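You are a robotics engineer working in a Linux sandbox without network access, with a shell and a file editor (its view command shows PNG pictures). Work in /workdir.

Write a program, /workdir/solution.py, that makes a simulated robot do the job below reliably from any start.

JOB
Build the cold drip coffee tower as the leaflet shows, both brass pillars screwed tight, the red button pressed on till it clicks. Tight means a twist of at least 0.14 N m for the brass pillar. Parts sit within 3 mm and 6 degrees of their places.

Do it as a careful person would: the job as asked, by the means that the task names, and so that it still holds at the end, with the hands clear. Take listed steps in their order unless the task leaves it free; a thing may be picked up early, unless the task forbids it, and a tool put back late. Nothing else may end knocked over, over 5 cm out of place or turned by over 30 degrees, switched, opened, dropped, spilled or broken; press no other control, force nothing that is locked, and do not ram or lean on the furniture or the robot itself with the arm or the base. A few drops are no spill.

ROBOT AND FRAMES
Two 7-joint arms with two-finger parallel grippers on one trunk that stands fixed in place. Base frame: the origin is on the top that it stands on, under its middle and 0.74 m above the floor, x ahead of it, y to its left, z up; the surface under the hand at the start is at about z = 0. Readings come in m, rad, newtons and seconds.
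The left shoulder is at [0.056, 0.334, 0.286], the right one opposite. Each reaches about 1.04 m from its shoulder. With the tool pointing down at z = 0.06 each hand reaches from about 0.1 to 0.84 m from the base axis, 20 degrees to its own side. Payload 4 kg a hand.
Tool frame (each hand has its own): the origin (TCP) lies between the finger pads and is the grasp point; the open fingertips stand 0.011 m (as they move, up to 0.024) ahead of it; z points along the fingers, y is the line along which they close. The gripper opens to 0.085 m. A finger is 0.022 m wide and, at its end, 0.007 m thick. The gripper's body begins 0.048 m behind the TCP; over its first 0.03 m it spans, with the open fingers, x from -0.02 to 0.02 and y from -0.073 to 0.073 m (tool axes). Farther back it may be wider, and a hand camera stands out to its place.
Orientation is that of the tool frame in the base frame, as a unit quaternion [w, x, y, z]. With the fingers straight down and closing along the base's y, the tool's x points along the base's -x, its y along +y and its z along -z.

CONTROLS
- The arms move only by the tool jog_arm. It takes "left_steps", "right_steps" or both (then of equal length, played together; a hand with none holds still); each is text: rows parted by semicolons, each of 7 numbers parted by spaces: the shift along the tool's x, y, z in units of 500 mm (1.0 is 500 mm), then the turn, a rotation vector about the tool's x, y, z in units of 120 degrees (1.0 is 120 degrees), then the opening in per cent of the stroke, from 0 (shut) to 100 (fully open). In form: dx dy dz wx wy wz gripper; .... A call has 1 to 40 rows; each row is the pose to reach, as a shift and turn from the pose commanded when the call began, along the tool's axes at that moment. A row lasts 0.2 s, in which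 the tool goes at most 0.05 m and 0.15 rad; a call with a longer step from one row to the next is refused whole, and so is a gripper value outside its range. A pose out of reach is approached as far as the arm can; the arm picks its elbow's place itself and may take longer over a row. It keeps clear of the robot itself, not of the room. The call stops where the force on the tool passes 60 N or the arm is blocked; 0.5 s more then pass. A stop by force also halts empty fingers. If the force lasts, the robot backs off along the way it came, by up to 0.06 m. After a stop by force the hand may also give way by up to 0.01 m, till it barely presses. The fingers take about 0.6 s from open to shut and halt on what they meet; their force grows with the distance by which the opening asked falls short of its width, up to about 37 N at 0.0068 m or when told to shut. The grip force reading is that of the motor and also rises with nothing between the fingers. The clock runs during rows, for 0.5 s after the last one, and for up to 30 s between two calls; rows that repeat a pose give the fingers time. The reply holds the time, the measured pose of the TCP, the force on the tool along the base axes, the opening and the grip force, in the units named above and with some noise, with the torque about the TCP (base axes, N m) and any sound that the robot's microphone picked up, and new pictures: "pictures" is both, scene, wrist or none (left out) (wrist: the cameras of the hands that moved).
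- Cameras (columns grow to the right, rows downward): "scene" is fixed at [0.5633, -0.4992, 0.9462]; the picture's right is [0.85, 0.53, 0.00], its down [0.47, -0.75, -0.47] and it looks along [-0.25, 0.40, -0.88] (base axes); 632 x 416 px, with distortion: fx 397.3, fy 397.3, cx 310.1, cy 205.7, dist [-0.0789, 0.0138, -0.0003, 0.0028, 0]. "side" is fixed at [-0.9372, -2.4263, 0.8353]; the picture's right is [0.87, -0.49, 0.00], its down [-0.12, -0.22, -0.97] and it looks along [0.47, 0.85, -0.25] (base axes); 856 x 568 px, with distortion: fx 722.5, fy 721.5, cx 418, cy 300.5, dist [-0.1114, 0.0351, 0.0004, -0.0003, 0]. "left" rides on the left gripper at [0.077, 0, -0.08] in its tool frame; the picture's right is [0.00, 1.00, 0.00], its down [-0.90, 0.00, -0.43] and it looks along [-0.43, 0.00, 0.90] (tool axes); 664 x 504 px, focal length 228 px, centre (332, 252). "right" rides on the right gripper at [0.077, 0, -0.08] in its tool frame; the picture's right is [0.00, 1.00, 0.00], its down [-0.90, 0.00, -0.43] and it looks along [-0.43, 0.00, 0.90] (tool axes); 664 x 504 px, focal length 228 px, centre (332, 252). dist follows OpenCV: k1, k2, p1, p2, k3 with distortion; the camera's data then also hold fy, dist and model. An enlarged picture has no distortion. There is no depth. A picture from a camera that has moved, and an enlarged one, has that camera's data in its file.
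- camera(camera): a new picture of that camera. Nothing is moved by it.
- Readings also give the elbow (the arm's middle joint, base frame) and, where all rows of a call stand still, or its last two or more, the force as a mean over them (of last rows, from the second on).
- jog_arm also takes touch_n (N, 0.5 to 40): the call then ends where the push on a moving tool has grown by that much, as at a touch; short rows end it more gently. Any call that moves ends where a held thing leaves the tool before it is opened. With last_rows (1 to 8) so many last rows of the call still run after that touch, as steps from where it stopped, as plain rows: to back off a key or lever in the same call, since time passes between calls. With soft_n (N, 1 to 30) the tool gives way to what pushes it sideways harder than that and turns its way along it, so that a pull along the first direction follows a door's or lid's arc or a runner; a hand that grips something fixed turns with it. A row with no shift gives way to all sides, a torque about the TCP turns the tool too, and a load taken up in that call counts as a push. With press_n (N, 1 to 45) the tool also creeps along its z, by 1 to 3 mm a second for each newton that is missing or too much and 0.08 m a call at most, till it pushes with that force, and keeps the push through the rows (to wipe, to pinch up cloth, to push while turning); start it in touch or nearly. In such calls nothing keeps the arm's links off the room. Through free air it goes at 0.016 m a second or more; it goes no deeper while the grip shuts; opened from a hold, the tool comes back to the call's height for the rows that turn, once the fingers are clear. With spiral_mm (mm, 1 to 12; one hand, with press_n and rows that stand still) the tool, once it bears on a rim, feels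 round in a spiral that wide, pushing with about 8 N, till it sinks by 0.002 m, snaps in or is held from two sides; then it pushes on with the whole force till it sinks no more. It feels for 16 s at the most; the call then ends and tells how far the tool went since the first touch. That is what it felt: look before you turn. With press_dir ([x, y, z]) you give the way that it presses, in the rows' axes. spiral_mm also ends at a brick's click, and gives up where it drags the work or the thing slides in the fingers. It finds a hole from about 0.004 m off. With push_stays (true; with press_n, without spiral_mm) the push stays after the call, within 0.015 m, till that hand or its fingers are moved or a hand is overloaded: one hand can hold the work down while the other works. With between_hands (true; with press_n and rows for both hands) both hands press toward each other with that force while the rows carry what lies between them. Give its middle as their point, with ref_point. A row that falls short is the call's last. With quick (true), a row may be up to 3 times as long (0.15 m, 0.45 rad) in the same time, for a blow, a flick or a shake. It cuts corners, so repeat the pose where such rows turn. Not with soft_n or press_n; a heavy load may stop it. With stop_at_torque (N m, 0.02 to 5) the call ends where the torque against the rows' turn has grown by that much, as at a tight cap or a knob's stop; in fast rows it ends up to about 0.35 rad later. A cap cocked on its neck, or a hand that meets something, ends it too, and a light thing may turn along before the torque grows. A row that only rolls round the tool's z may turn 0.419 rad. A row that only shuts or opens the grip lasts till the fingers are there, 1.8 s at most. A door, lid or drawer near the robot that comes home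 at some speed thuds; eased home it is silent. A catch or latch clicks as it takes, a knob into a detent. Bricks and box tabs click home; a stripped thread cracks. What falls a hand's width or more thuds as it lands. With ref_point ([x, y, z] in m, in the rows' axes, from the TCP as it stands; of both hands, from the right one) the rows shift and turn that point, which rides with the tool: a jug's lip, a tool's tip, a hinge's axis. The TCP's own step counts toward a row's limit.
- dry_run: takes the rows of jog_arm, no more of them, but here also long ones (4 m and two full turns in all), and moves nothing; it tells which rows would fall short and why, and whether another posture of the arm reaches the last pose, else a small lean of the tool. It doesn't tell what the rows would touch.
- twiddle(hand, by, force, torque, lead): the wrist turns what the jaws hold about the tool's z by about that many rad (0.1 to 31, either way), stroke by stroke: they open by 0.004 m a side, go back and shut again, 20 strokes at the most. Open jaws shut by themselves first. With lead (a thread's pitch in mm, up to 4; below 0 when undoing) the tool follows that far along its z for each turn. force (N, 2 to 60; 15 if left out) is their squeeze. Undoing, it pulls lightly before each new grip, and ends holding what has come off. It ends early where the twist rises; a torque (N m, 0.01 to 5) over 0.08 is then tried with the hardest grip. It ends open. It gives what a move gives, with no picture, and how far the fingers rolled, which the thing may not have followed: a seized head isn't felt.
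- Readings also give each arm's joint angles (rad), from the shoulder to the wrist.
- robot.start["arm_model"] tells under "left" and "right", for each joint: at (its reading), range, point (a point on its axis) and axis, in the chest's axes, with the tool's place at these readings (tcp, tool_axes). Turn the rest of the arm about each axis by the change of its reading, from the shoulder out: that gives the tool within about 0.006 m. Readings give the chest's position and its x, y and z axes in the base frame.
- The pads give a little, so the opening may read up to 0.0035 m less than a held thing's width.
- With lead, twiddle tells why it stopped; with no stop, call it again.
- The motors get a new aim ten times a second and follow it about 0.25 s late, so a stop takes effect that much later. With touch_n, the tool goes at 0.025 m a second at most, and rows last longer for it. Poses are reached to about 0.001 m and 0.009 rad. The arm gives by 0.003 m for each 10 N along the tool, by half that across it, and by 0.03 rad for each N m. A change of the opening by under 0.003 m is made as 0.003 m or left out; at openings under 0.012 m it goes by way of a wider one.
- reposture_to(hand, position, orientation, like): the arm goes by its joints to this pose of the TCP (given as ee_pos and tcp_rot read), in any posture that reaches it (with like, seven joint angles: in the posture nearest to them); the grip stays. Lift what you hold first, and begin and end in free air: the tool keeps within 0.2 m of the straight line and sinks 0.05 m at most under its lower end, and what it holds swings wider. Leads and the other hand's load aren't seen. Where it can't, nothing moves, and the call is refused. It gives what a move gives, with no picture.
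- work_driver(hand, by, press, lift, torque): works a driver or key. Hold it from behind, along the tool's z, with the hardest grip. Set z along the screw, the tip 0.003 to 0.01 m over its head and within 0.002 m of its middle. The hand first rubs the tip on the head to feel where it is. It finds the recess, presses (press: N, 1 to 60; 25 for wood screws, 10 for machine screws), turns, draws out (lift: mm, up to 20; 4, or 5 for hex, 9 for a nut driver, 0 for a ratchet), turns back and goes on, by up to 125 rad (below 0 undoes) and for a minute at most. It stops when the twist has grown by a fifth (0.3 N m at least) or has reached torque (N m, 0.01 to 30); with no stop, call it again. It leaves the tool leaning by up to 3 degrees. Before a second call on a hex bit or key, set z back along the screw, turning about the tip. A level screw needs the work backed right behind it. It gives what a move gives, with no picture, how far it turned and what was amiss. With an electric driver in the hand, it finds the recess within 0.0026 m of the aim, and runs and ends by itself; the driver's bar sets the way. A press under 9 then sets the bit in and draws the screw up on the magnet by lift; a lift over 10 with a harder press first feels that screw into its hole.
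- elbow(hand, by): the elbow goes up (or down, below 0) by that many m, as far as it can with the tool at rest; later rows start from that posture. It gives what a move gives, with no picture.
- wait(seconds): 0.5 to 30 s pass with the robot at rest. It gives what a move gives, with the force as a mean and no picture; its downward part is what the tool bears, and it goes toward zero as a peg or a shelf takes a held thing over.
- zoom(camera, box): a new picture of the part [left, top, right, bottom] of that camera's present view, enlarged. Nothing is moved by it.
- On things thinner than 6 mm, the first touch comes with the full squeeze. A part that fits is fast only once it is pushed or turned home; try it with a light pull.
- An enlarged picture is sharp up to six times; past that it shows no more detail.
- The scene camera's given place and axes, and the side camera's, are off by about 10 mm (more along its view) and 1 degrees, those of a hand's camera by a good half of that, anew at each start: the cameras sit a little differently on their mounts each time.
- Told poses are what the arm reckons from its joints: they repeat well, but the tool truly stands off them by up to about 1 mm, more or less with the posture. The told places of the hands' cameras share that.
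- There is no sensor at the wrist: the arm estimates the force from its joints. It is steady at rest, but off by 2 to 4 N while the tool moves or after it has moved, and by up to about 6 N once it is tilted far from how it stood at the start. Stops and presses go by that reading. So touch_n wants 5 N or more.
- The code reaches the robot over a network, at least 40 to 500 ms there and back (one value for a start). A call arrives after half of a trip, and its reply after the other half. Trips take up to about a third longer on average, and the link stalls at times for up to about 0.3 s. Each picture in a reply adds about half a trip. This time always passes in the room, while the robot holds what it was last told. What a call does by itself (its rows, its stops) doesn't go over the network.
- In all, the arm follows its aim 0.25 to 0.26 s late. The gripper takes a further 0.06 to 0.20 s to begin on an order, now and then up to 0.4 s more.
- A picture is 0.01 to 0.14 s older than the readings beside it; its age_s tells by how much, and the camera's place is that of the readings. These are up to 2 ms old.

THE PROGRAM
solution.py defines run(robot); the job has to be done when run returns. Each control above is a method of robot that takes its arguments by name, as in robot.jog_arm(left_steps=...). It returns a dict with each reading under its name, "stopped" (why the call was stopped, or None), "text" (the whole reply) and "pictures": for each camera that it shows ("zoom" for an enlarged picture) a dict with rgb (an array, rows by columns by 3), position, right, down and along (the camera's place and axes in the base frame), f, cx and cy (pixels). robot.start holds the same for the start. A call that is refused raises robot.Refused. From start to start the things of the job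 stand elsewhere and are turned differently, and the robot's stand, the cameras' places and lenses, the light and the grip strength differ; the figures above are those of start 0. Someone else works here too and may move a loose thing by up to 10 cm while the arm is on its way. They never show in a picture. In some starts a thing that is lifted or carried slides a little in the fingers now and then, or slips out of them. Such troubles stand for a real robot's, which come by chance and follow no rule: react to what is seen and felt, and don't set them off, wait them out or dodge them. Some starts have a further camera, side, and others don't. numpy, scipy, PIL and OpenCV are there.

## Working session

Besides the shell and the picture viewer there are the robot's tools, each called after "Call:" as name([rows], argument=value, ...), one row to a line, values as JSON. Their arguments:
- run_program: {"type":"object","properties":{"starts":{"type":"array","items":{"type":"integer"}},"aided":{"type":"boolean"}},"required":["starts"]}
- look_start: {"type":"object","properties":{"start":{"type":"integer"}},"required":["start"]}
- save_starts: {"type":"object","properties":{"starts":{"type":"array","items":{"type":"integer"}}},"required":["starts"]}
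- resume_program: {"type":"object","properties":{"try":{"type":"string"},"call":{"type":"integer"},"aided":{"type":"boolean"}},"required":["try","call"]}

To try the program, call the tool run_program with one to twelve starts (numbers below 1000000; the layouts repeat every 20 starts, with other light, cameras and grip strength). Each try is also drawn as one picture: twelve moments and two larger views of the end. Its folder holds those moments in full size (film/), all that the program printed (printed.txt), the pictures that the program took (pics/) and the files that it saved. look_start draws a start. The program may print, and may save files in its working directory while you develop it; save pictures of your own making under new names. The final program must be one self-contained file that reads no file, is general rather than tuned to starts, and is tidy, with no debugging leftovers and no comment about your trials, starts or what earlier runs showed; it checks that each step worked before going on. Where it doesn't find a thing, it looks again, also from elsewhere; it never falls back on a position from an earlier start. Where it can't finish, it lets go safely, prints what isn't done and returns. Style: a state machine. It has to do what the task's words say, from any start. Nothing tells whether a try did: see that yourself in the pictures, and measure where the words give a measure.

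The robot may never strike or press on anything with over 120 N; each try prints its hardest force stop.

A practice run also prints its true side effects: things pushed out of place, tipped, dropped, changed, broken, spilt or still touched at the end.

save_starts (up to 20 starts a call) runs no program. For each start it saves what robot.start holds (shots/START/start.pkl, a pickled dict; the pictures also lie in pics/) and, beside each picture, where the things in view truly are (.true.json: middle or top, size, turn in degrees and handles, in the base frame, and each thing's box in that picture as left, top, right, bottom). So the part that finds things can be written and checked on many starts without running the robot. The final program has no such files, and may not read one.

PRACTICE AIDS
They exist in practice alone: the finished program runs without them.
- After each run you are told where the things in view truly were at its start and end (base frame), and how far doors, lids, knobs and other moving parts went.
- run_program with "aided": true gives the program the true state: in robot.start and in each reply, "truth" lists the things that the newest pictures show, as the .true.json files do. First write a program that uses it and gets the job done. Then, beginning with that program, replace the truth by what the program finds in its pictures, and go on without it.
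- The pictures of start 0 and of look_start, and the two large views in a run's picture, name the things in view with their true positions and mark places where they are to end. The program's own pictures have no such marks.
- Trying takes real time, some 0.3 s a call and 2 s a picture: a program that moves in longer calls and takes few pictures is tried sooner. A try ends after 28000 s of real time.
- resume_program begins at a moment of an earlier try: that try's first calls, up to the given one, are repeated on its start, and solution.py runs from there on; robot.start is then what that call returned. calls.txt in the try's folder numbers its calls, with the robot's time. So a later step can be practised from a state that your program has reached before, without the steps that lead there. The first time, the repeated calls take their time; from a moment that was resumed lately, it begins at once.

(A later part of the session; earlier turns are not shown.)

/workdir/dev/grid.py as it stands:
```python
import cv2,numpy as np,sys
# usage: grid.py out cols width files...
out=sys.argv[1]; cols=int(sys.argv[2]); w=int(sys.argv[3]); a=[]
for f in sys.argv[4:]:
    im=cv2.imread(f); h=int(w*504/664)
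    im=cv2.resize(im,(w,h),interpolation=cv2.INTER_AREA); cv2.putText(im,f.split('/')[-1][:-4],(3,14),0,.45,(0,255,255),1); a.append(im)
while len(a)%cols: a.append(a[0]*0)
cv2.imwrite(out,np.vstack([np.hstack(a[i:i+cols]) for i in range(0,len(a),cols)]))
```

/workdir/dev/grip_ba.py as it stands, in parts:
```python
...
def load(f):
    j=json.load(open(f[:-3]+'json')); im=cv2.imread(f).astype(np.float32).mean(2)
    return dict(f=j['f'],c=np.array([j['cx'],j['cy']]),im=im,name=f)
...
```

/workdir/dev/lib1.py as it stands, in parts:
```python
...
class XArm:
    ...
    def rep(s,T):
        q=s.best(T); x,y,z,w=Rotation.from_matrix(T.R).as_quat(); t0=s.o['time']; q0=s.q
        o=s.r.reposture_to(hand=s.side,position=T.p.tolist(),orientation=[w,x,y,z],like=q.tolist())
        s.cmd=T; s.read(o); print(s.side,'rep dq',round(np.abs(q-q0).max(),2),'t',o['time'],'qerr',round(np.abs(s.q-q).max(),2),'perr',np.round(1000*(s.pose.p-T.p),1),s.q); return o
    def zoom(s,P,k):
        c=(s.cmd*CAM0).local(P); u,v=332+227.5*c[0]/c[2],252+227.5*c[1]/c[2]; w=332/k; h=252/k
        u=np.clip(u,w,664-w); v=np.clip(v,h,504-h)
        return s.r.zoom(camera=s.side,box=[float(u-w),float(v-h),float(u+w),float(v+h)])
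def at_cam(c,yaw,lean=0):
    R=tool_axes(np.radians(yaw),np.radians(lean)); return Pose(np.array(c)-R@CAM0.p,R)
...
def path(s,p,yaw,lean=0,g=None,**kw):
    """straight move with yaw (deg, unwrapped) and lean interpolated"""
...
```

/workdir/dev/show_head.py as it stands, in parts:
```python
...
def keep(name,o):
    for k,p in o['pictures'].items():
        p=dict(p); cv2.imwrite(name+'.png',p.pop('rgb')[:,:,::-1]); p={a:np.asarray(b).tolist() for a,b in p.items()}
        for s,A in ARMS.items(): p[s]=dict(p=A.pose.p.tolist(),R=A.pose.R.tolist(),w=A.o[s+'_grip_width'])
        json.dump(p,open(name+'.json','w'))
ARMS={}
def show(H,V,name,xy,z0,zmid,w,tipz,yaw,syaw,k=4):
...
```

View /workdir/dev/t.png

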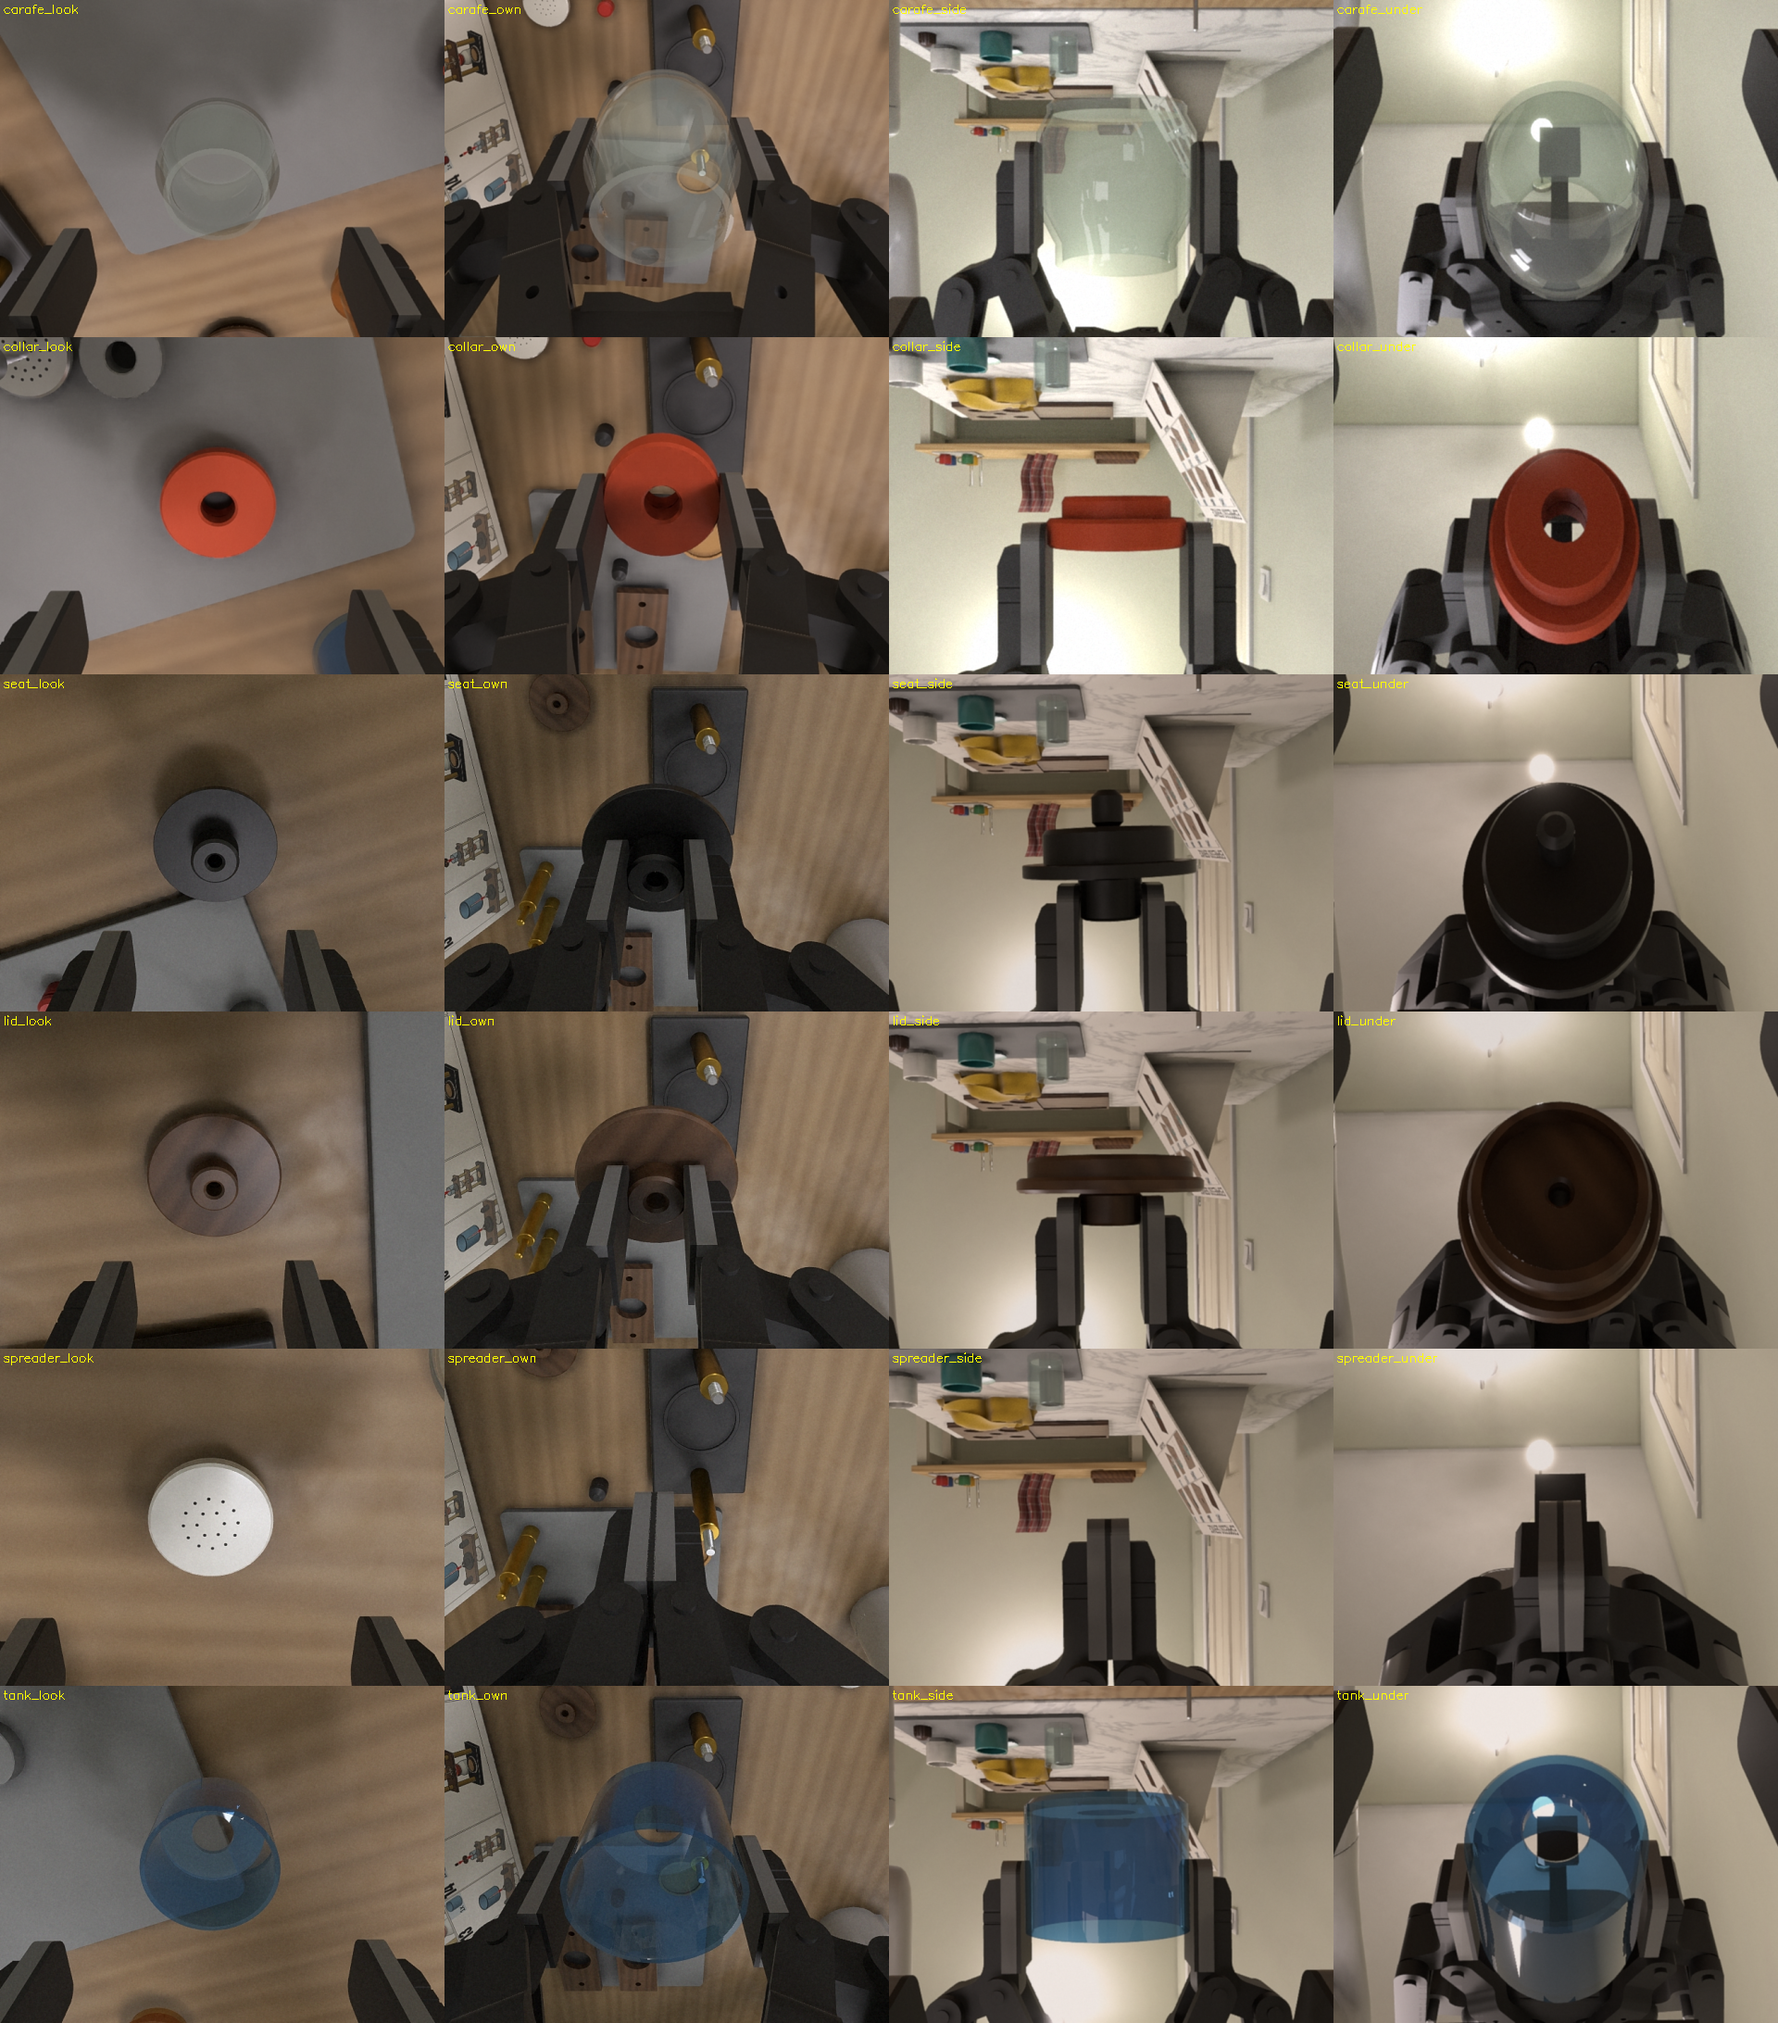

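```bash
cd /workdir
c=runs/007_start3; python3 dev/grid.py dev/t.png 4 450 $c/{coaster,finial,pillar,deck}_{look,own,side,under}.png $c/coaster_wide.png runs/007_start0/carafe_wide.png runs/007_start0/{chamber,button}_look.png
```

```text
(no output)
```

View /workdir/dev/t.png

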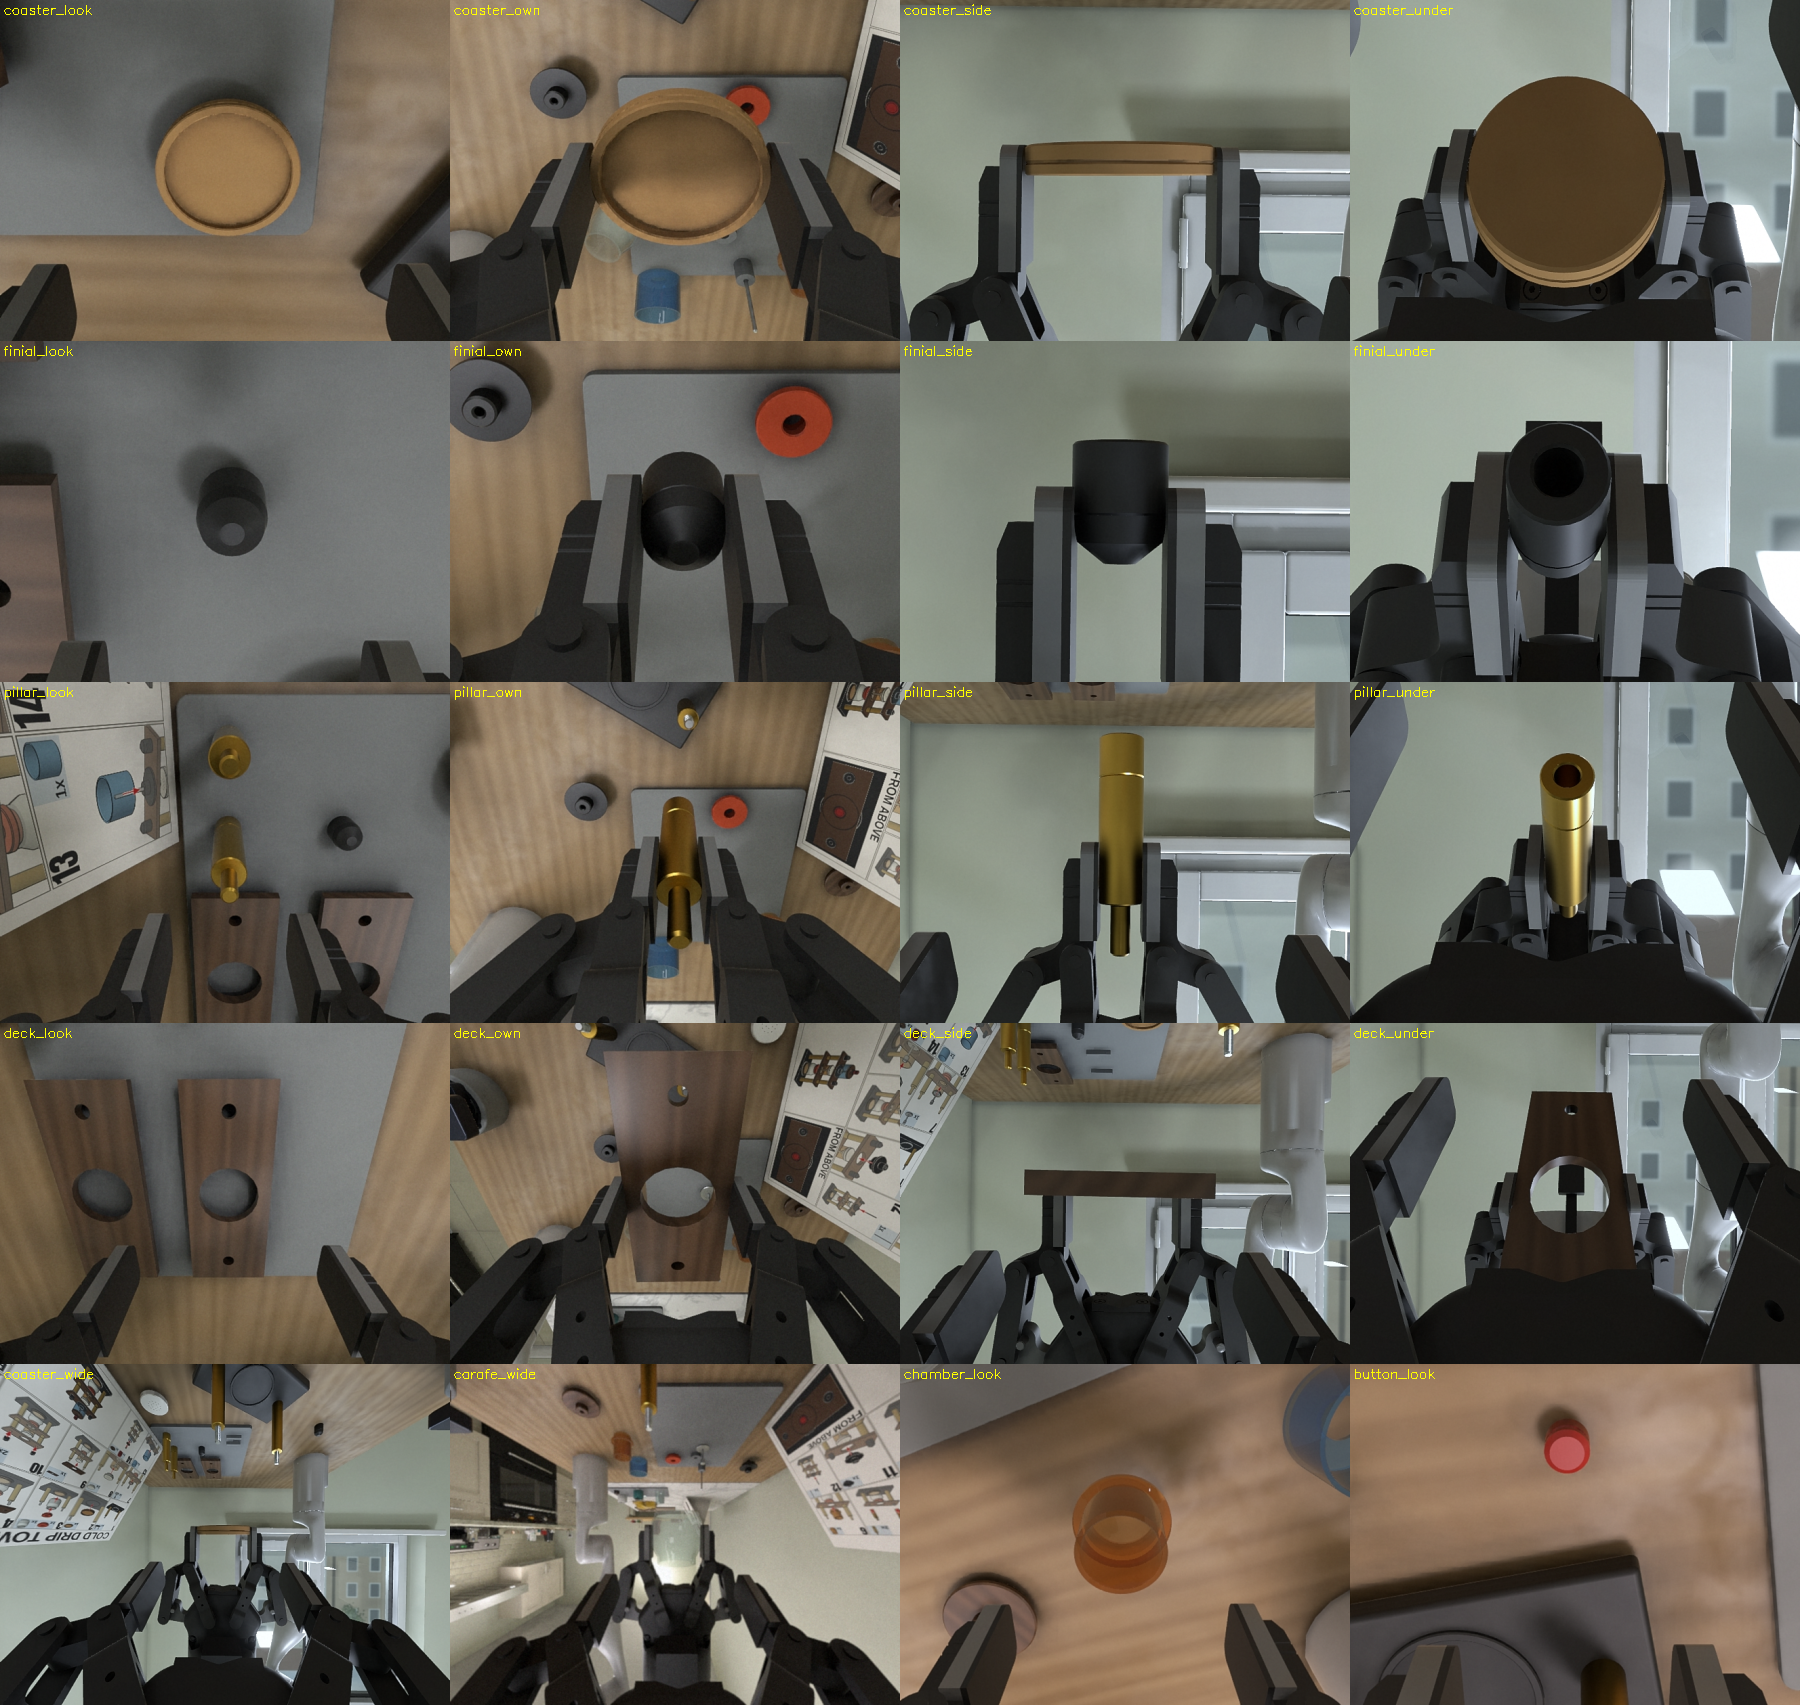

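```bash
cd /workdir; python3 - <<'EOF'
import json,glob
def tr(s,n):
    return sorted({tuple(t['centre']) for f in glob.glob(f'shots/{s}/pics/*.true.json') for t in json.load(open(f))['things'] if n in t['name']})
for s,n in((7,'amber'),(7,'spre'),(7,'collar'),(2,'amber'),(2,'spre')): print(s,n,tr(s,n))
EOF
cat src/a_geometry.py src/b_chain.py dev/lib1.py dev/show_head.py > solution.py; cat >> solution.py <<'EOF'
def run(robot):
    R=XArm(robot,'right'); L=XArm(robot,'left'); ARMS.update(right=R,left=L)
    import builtins; log=open('log.txt','w'); globals()['print']=lambda *a:builtins.print(*a,file=log,flush=True)
    for A in (R,L): keep('cal_'+A.side,robot.zoom(camera=A.side,box=[166,252,498,504]))
    x=robot.start['left_ee_pos'][0]
    if abs(x-.4764)>.002:
        R.path([.36,-.25,.28],-90)
        L.rep(at_cam([.33,.175,.24],-90,65))
        R.path([.36,-.25,.25],-200)
    if abs(x-.3982)<.002:
        show(R,L,'filter',(.401,-.239),0,.03,12,.041,-230,-270,3.6)
        show(R,L,'rod',(.415,-.337),0,.05,5,.068,-230,-270,3)
        show(R,L,'button',(.391,-.001),0,.009,14,.009,-190,-270,6)
    elif abs(x-.4889)<.002:
        show(R,L,'chamber',(.346,-.012),0,.026,46,.028,-180,-270,3.2)
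        show(R,L,'spreader',(.363,-.162),0,.015,46,.0135,-180,-270)
    else:
        L.path([.36,.27,.28],90)
        R.rep(at_cam([.33,-.175,.24],90,65)); R.yl=(90,65)
        for yaw in (180,90): L.path([.33,.12,.17],yaw); keep(f'hand{yaw}',R.zoom([.33,.12,.27],1.6))
        L.path([.33,.12,.17],90,g=20); keep(f'hand90b',R.zoom([.33,.12,.25],2))
        L.path([.33,.12,.17],180,g=55); keep(f'hand180b',R.zoom([.33,.12,.25],2))
        L.path([.36,.33,.28],90,g=100)
        R.rep(at_cam([.2,-.085,.16],59,45)); R.yl=(59,45); keep('base_a',R.zoom([.29,.065,.06],1.8)); keep('base_b',R.zoom([.29,.065,.02],3.5));keep('base_c',R.zoom([.337,.037,.11],6))
        T=at_cam([.25,0,.25],59,0); R.path(T.p,59,0); keep('base_d',R.zoom([.29,.065,.06],2.2));keep('base_e',R.zoom([.29,.065,.02],5)); keep('base_f',R.zoom([.337,.037,.11],6));keep('base_g',R.zoom([.243,.093,.11],6))
EOF
```

```text
7 amber [(0.455, -0.243, 0.034)]
7 spre [(0.472, -0.11, 0.015)]
7 collar [(0.47, -0.32, 0.015)]
2 amber [(0.346, -0.012, 0.026)]
2 spre [(0.363, -0.162, 0.015)]
```

Call:
run_program(starts=[0,2,3], aided=true)

```text
start 0: the program ran to its end; ended at 88 s after 53 calls; force stops 0; side effects: none; picture: runs/008_start0/film.png
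truly, at the start (base frame, m): drip tower base middle [0.299, 0.06, 0.061], turned -89.0 degrees; cork coaster middle [0.288, 0.214, 0.021], turned -93.0 degrees; glass carafe middle [0.324, -0.148, 0.036], turned 165.0 degrees; carafe collar middle [0.322, -0.285, 0.015], turned -98.0 degrees; walnut deck middle [0.363, 0.37, 0.02], turned -93.0 degrees; walnut deck middle [0.452, 0.364, 0.02], turned -93.0 degrees; pillar finial middle [0.383, 0.263, 0.019], turned 13.0 degrees; pillar finial middle [0.389, 0.095, 0.011], turned 179.0 degrees; amber coffee chamber middle [0.2, -0.205, 0.026], turned 171.0 degrees; stem filter middle [0.401, -0.239, 0.03], turned -169.0 degrees; drip spreader middle [0.452, -0.006, 0.007], turned -125.0 degrees; drip valve seat middle [0.563, -0.327, 0.02], turned 154.0 degrees; valve rod middle [0.415, -0.337, 0.05], turned -90.0 degrees; blue water tank middle [0.21, -0.325, 0.023], turned -58.0 degrees; tank lid middle [0.163, -0.103, 0.01], turned 24.0 degrees; brass pillar middle [0.45, 0.244, 0.051], turned -93.0 degrees
truly, at the end (base frame, m): drip tower base middle [0.299, 0.06, 0.061], turned -89.0 degrees; cork coaster middle [0.288, 0.214, 0.021], turned -93.0 degrees; glass carafe middle [0.324, -0.148, 0.036], turned 165.0 degrees; carafe collar middle [0.322, -0.285, 0.015], turned -98.0 degrees; walnut deck middle [0.363, 0.37, 0.02], turned -93.0 degrees; walnut deck middle [0.452, 0.364, 0.02], turned -93.0 degrees; pillar finial middle [0.383, 0.263, 0.019], turned 13.0 degrees; pillar finial middle [0.389, 0.095, 0.011], turned 179.0 degrees; amber coffee chamber middle [0.2, -0.205, 0.026], turned 171.0 degrees; stem filter middle [0.401, -0.239, 0.03], turned -169.0 degrees; drip spreader middle [0.452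, -0.006, 0.007], turned -125.0 degrees; drip valve seat middle [0.563, -0.327, 0.02], turned 154.0 degrees; valve rod middle [0.414, -0.337, 0.05], turned -93.0 degrees; blue water tank middle [0.21, -0.325, 0.023], turned -58.0 degrees; tank lid middle [0.163, -0.103, 0.01], turned 24.0 degrees; brass pillar middle [0.45, 0.244, 0.051], turned -93.0 degrees

start 2: the program ran to its end; ended at 61 s after 37 calls; force stops 0; side effects: none; picture: runs/008_start2/film.png
truly, at the start (base frame, m): drip tower base middle [0.189, 0.051, 0.061], turned 2.0 degrees; cork coaster middle [0.181, 0.209, 0.021], turned -89.0 degrees; glass carafe middle [0.083, -0.099, 0.028], turned -94.0 degrees; carafe collar middle [0.513, -0.304, 0.007], turned -132.0 degrees; walnut deck middle [0.242, 0.37, 0.02], turned -89.0 degrees; walnut deck middle [0.332, 0.372, 0.02], turned -89.0 degrees; pillar finial middle [0.265, 0.251, 0.019], turned -89.0 degrees; pillar finial middle [0.183, 0.384, 0.019], turned 156.0 degrees; amber coffee chamber middle [0.346, -0.012, 0.026], turned 117.0 degrees; stem filter middle [0.295, -0.187, 0.03], turned -90.0 degrees; drip spreader middle [0.363, -0.162, 0.015], turned 104.0 degrees; drip valve seat middle [0.259, -0.279, 0.028], turned 144.0 degrees; valve rod middle [0.315, -0.337, 0.05], turned -90.0 degrees; blue water tank middle [0.119, -0.22, 0.023], turned -158.0 degrees; tank lid middle [0.375, -0.381, 0.015], turned 101.0 degrees; brass pillar middle [0.34, 0.253, 0.051], turned -89.0 degrees
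truly, at the end (base frame, m): drip tower base middle [0.189, 0.051, 0.061], turned 2.0 degrees; cork coaster middle [0.181, 0.209, 0.021], turned -89.0 degrees; glass carafe middle [0.083, -0.099, 0.028], turned -94.0 degrees; carafe collar middle [0.513, -0.304, 0.007], turned -132.0 degrees; walnut deck middle [0.242, 0.37, 0.02], turned -89.0 degrees; walnut deck middle [0.332, 0.372, 0.02], turned -89.0 degrees; pillar finial middle [0.265, 0.251, 0.019], turned -89.0 degrees; pillar finial middle [0.183, 0.384, 0.019], turned 156.0 degrees; amber coffee chamber middle [0.346, -0.013, 0.026], turned 117.0 degrees; stem filter middle [0.295, -0.187, 0.03], turned -90.0 degrees; drip spreader middle [0.363, -0.162, 0.015], turned 103.0 degrees; drip valve seat middle [0.259, -0.279, 0.028], turned 144.0 degrees; valve rod middle [0.315, -0.337, 0.05], turned -90.0 degrees; blue water tank middle [0.119, -0.22, 0.023], turned -158.0 degrees; tank lid middle [0.375, -0.381, 0.015], turned 101.0 degrees; brass pillar middle [0.34, 0.253, 0.051], turned -89.0 degrees

start 3: the program crashed; ended at 26 s after 13 calls; force stops 0; side effects: none; picture: runs/008_start3/film.png
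truly, at the start (base frame, m): drip tower base middle [0.29, 0.065, 0.061], turned -31.0 degrees; cork coaster middle [0.31, 0.21, 0.021], turned -90.0 degrees; glass carafe middle [0.258, -0.245, 0.034], turned 170.0 degrees; carafe collar middle [0.399, -0.098, 0.015], turned 39.0 degrees; walnut deck middle [0.375, 0.37, 0.02], turned -90.0 degrees; walnut deck middle [0.465, 0.37, 0.02], turned -90.0 degrees; pillar finial middle [0.395, 0.25, 0.019], turned -90.0 degrees; pillar finial middle [0.123, 0.171, 0.011], turned -97.0 degrees; amber coffee chamber middle [0.479, -0.308, 0.034], turned -156.0 degrees; stem filter middle [0.395, -0.187, 0.03], turned -90.0 degrees; drip spreader middle [0.458, 0.106, 0.007], turned 88.0 degrees; drip valve seat middle [0.216, -0.079, 0.02], turned 119.0 degrees; valve rod middle [0.415, -0.337, 0.05], turned -90.0 degrees; blue water tank middle [0.305, -0.37, 0.029], turned 114.0 degrees; tank lid middle [0.586, -0.225, 0.01], turned 59.0 degrees; brass pillar middle [0.47, 0.25, 0.051], turned -90.0 degrees
truly, at the end (base frame, m): drip tower base middle [0.29, 0.065, 0.061], turned -31.0 degrees; cork coaster middle [0.31, 0.21, 0.021], turned -90.0 degrees; glass carafe middle [0.258, -0.245, 0.034], turned 170.0 degrees; carafe collar middle [0.399, -0.098, 0.015], turned 39.0 degrees; walnut deck middle [0.375, 0.37, 0.02], turned -90.0 degrees; walnut deck middle [0.465, 0.37, 0.02], turned -90.0 degrees; pillar finial middle [0.395, 0.25, 0.019], turned -90.0 degrees; pillar finial middle [0.123, 0.171, 0.011], turned -97.0 degrees; amber coffee chamber middle [0.479, -0.308, 0.034], turned -156.0 degrees; stem filter middle [0.395, -0.187, 0.03], turned -90.0 degrees; drip spreader middle [0.458, 0.106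, 0.007], turned 88.0 degrees; drip valve seat middle [0.216, -0.079, 0.02], turned 119.0 degrees; valve rod middle [0.415, -0.337, 0.05], turned -90.0 degrees; blue water tank middle [0.305, -0.37, 0.029], turned 114.0 degrees; tank lid middle [0.586, -0.225, 0.01], turned 59.0 degrees; brass pillar middle [0.47, 0.25, 0.051], turned -90.0 degrees
Traceback (most recent call last):
  File "solution.py", line 275, in run
    R.rep(at_cam([.2,-.085,.16],59,45)); R.yl=(59,45); keep('base_a',R.zoom([.29,.065,.06],1.8)); keep('base_b',R.zoom([.29,.065,.02],3.5));keep('base_c',R.zoom([.337,.037,.11],6))
    ~~~~~^^^^^^^^^^^^^^^^^^^^^^^^^^^^^^
  File "solution.py", line 209, in rep
    o=s.r.reposture_to(hand=s.side,position=T.p.tolist(),orientation=[w,x,y,z],like=q.tolist())
                                                                                    ^^^^^^^^
AttributeError: 'NoneType' object has no attribute 'tolist'
```

```bash
cd /workdir; cat runs/008_*/log.txt; a=runs/008_start0; b=runs/008_start2; c=runs/008_start3; python3 dev/grid.py dev/t.png 4 450 $a/{filter,rod,button}_{look,own,side,under}.png $b/{chamber,spreader}_{look,own,side,under}.png; python3 dev/grid.py dev/t2.png 4 450 $c/hand*.png $c/base*.png
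```

```text
left rep dq 2.65 t 12.8 qerr 0.14 perr [-0.3 -0.2 -0.5] [-2.695 -0.389 -2.374  2.349 -1.262  1.534 -0.41 ]
filter 0.012 37.1
rod 0.0052 34.1
button 0.0161 36.3
left rep dq 2.03 t 10.2 qerr 0.03 perr [-0.6 -0.3  0.4] [-0.525  0.363 -0.559  2.347 -1.248  1.021 -0.579]
chamber 0.0419 22.0
spreader 0.0451 21.9
right rep dq 2.88 t 12.2 qerr 0.14 perr [-0.3 -0.2  0.1] [-2.691 -0.393 -2.368  2.346 -1.26   1.541 -0.417][ WARN:0@0.051] global loadsave.cpp:275 findDecoder imread_('runs/008_start3/base*.png'): can't open/read file: check file path/integrity
Traceback (most recent call last):
  File "/workdir/dev/grid.py", line 6, in <module>
    im=cv2.resize(im,(w,h),interpolation=cv2.INTER_AREA); cv2.putText(im,f.split('/')[-1][:-4],(3,14),0,.45,(0,255,255),1); a.append(im)
cv2.error: OpenCV(4.12.0) /io/opencv/modules/imgproc/src/resize.cpp:4208: error: (-215:Assertion failed) !ssize.empty() in function 'resize'
```

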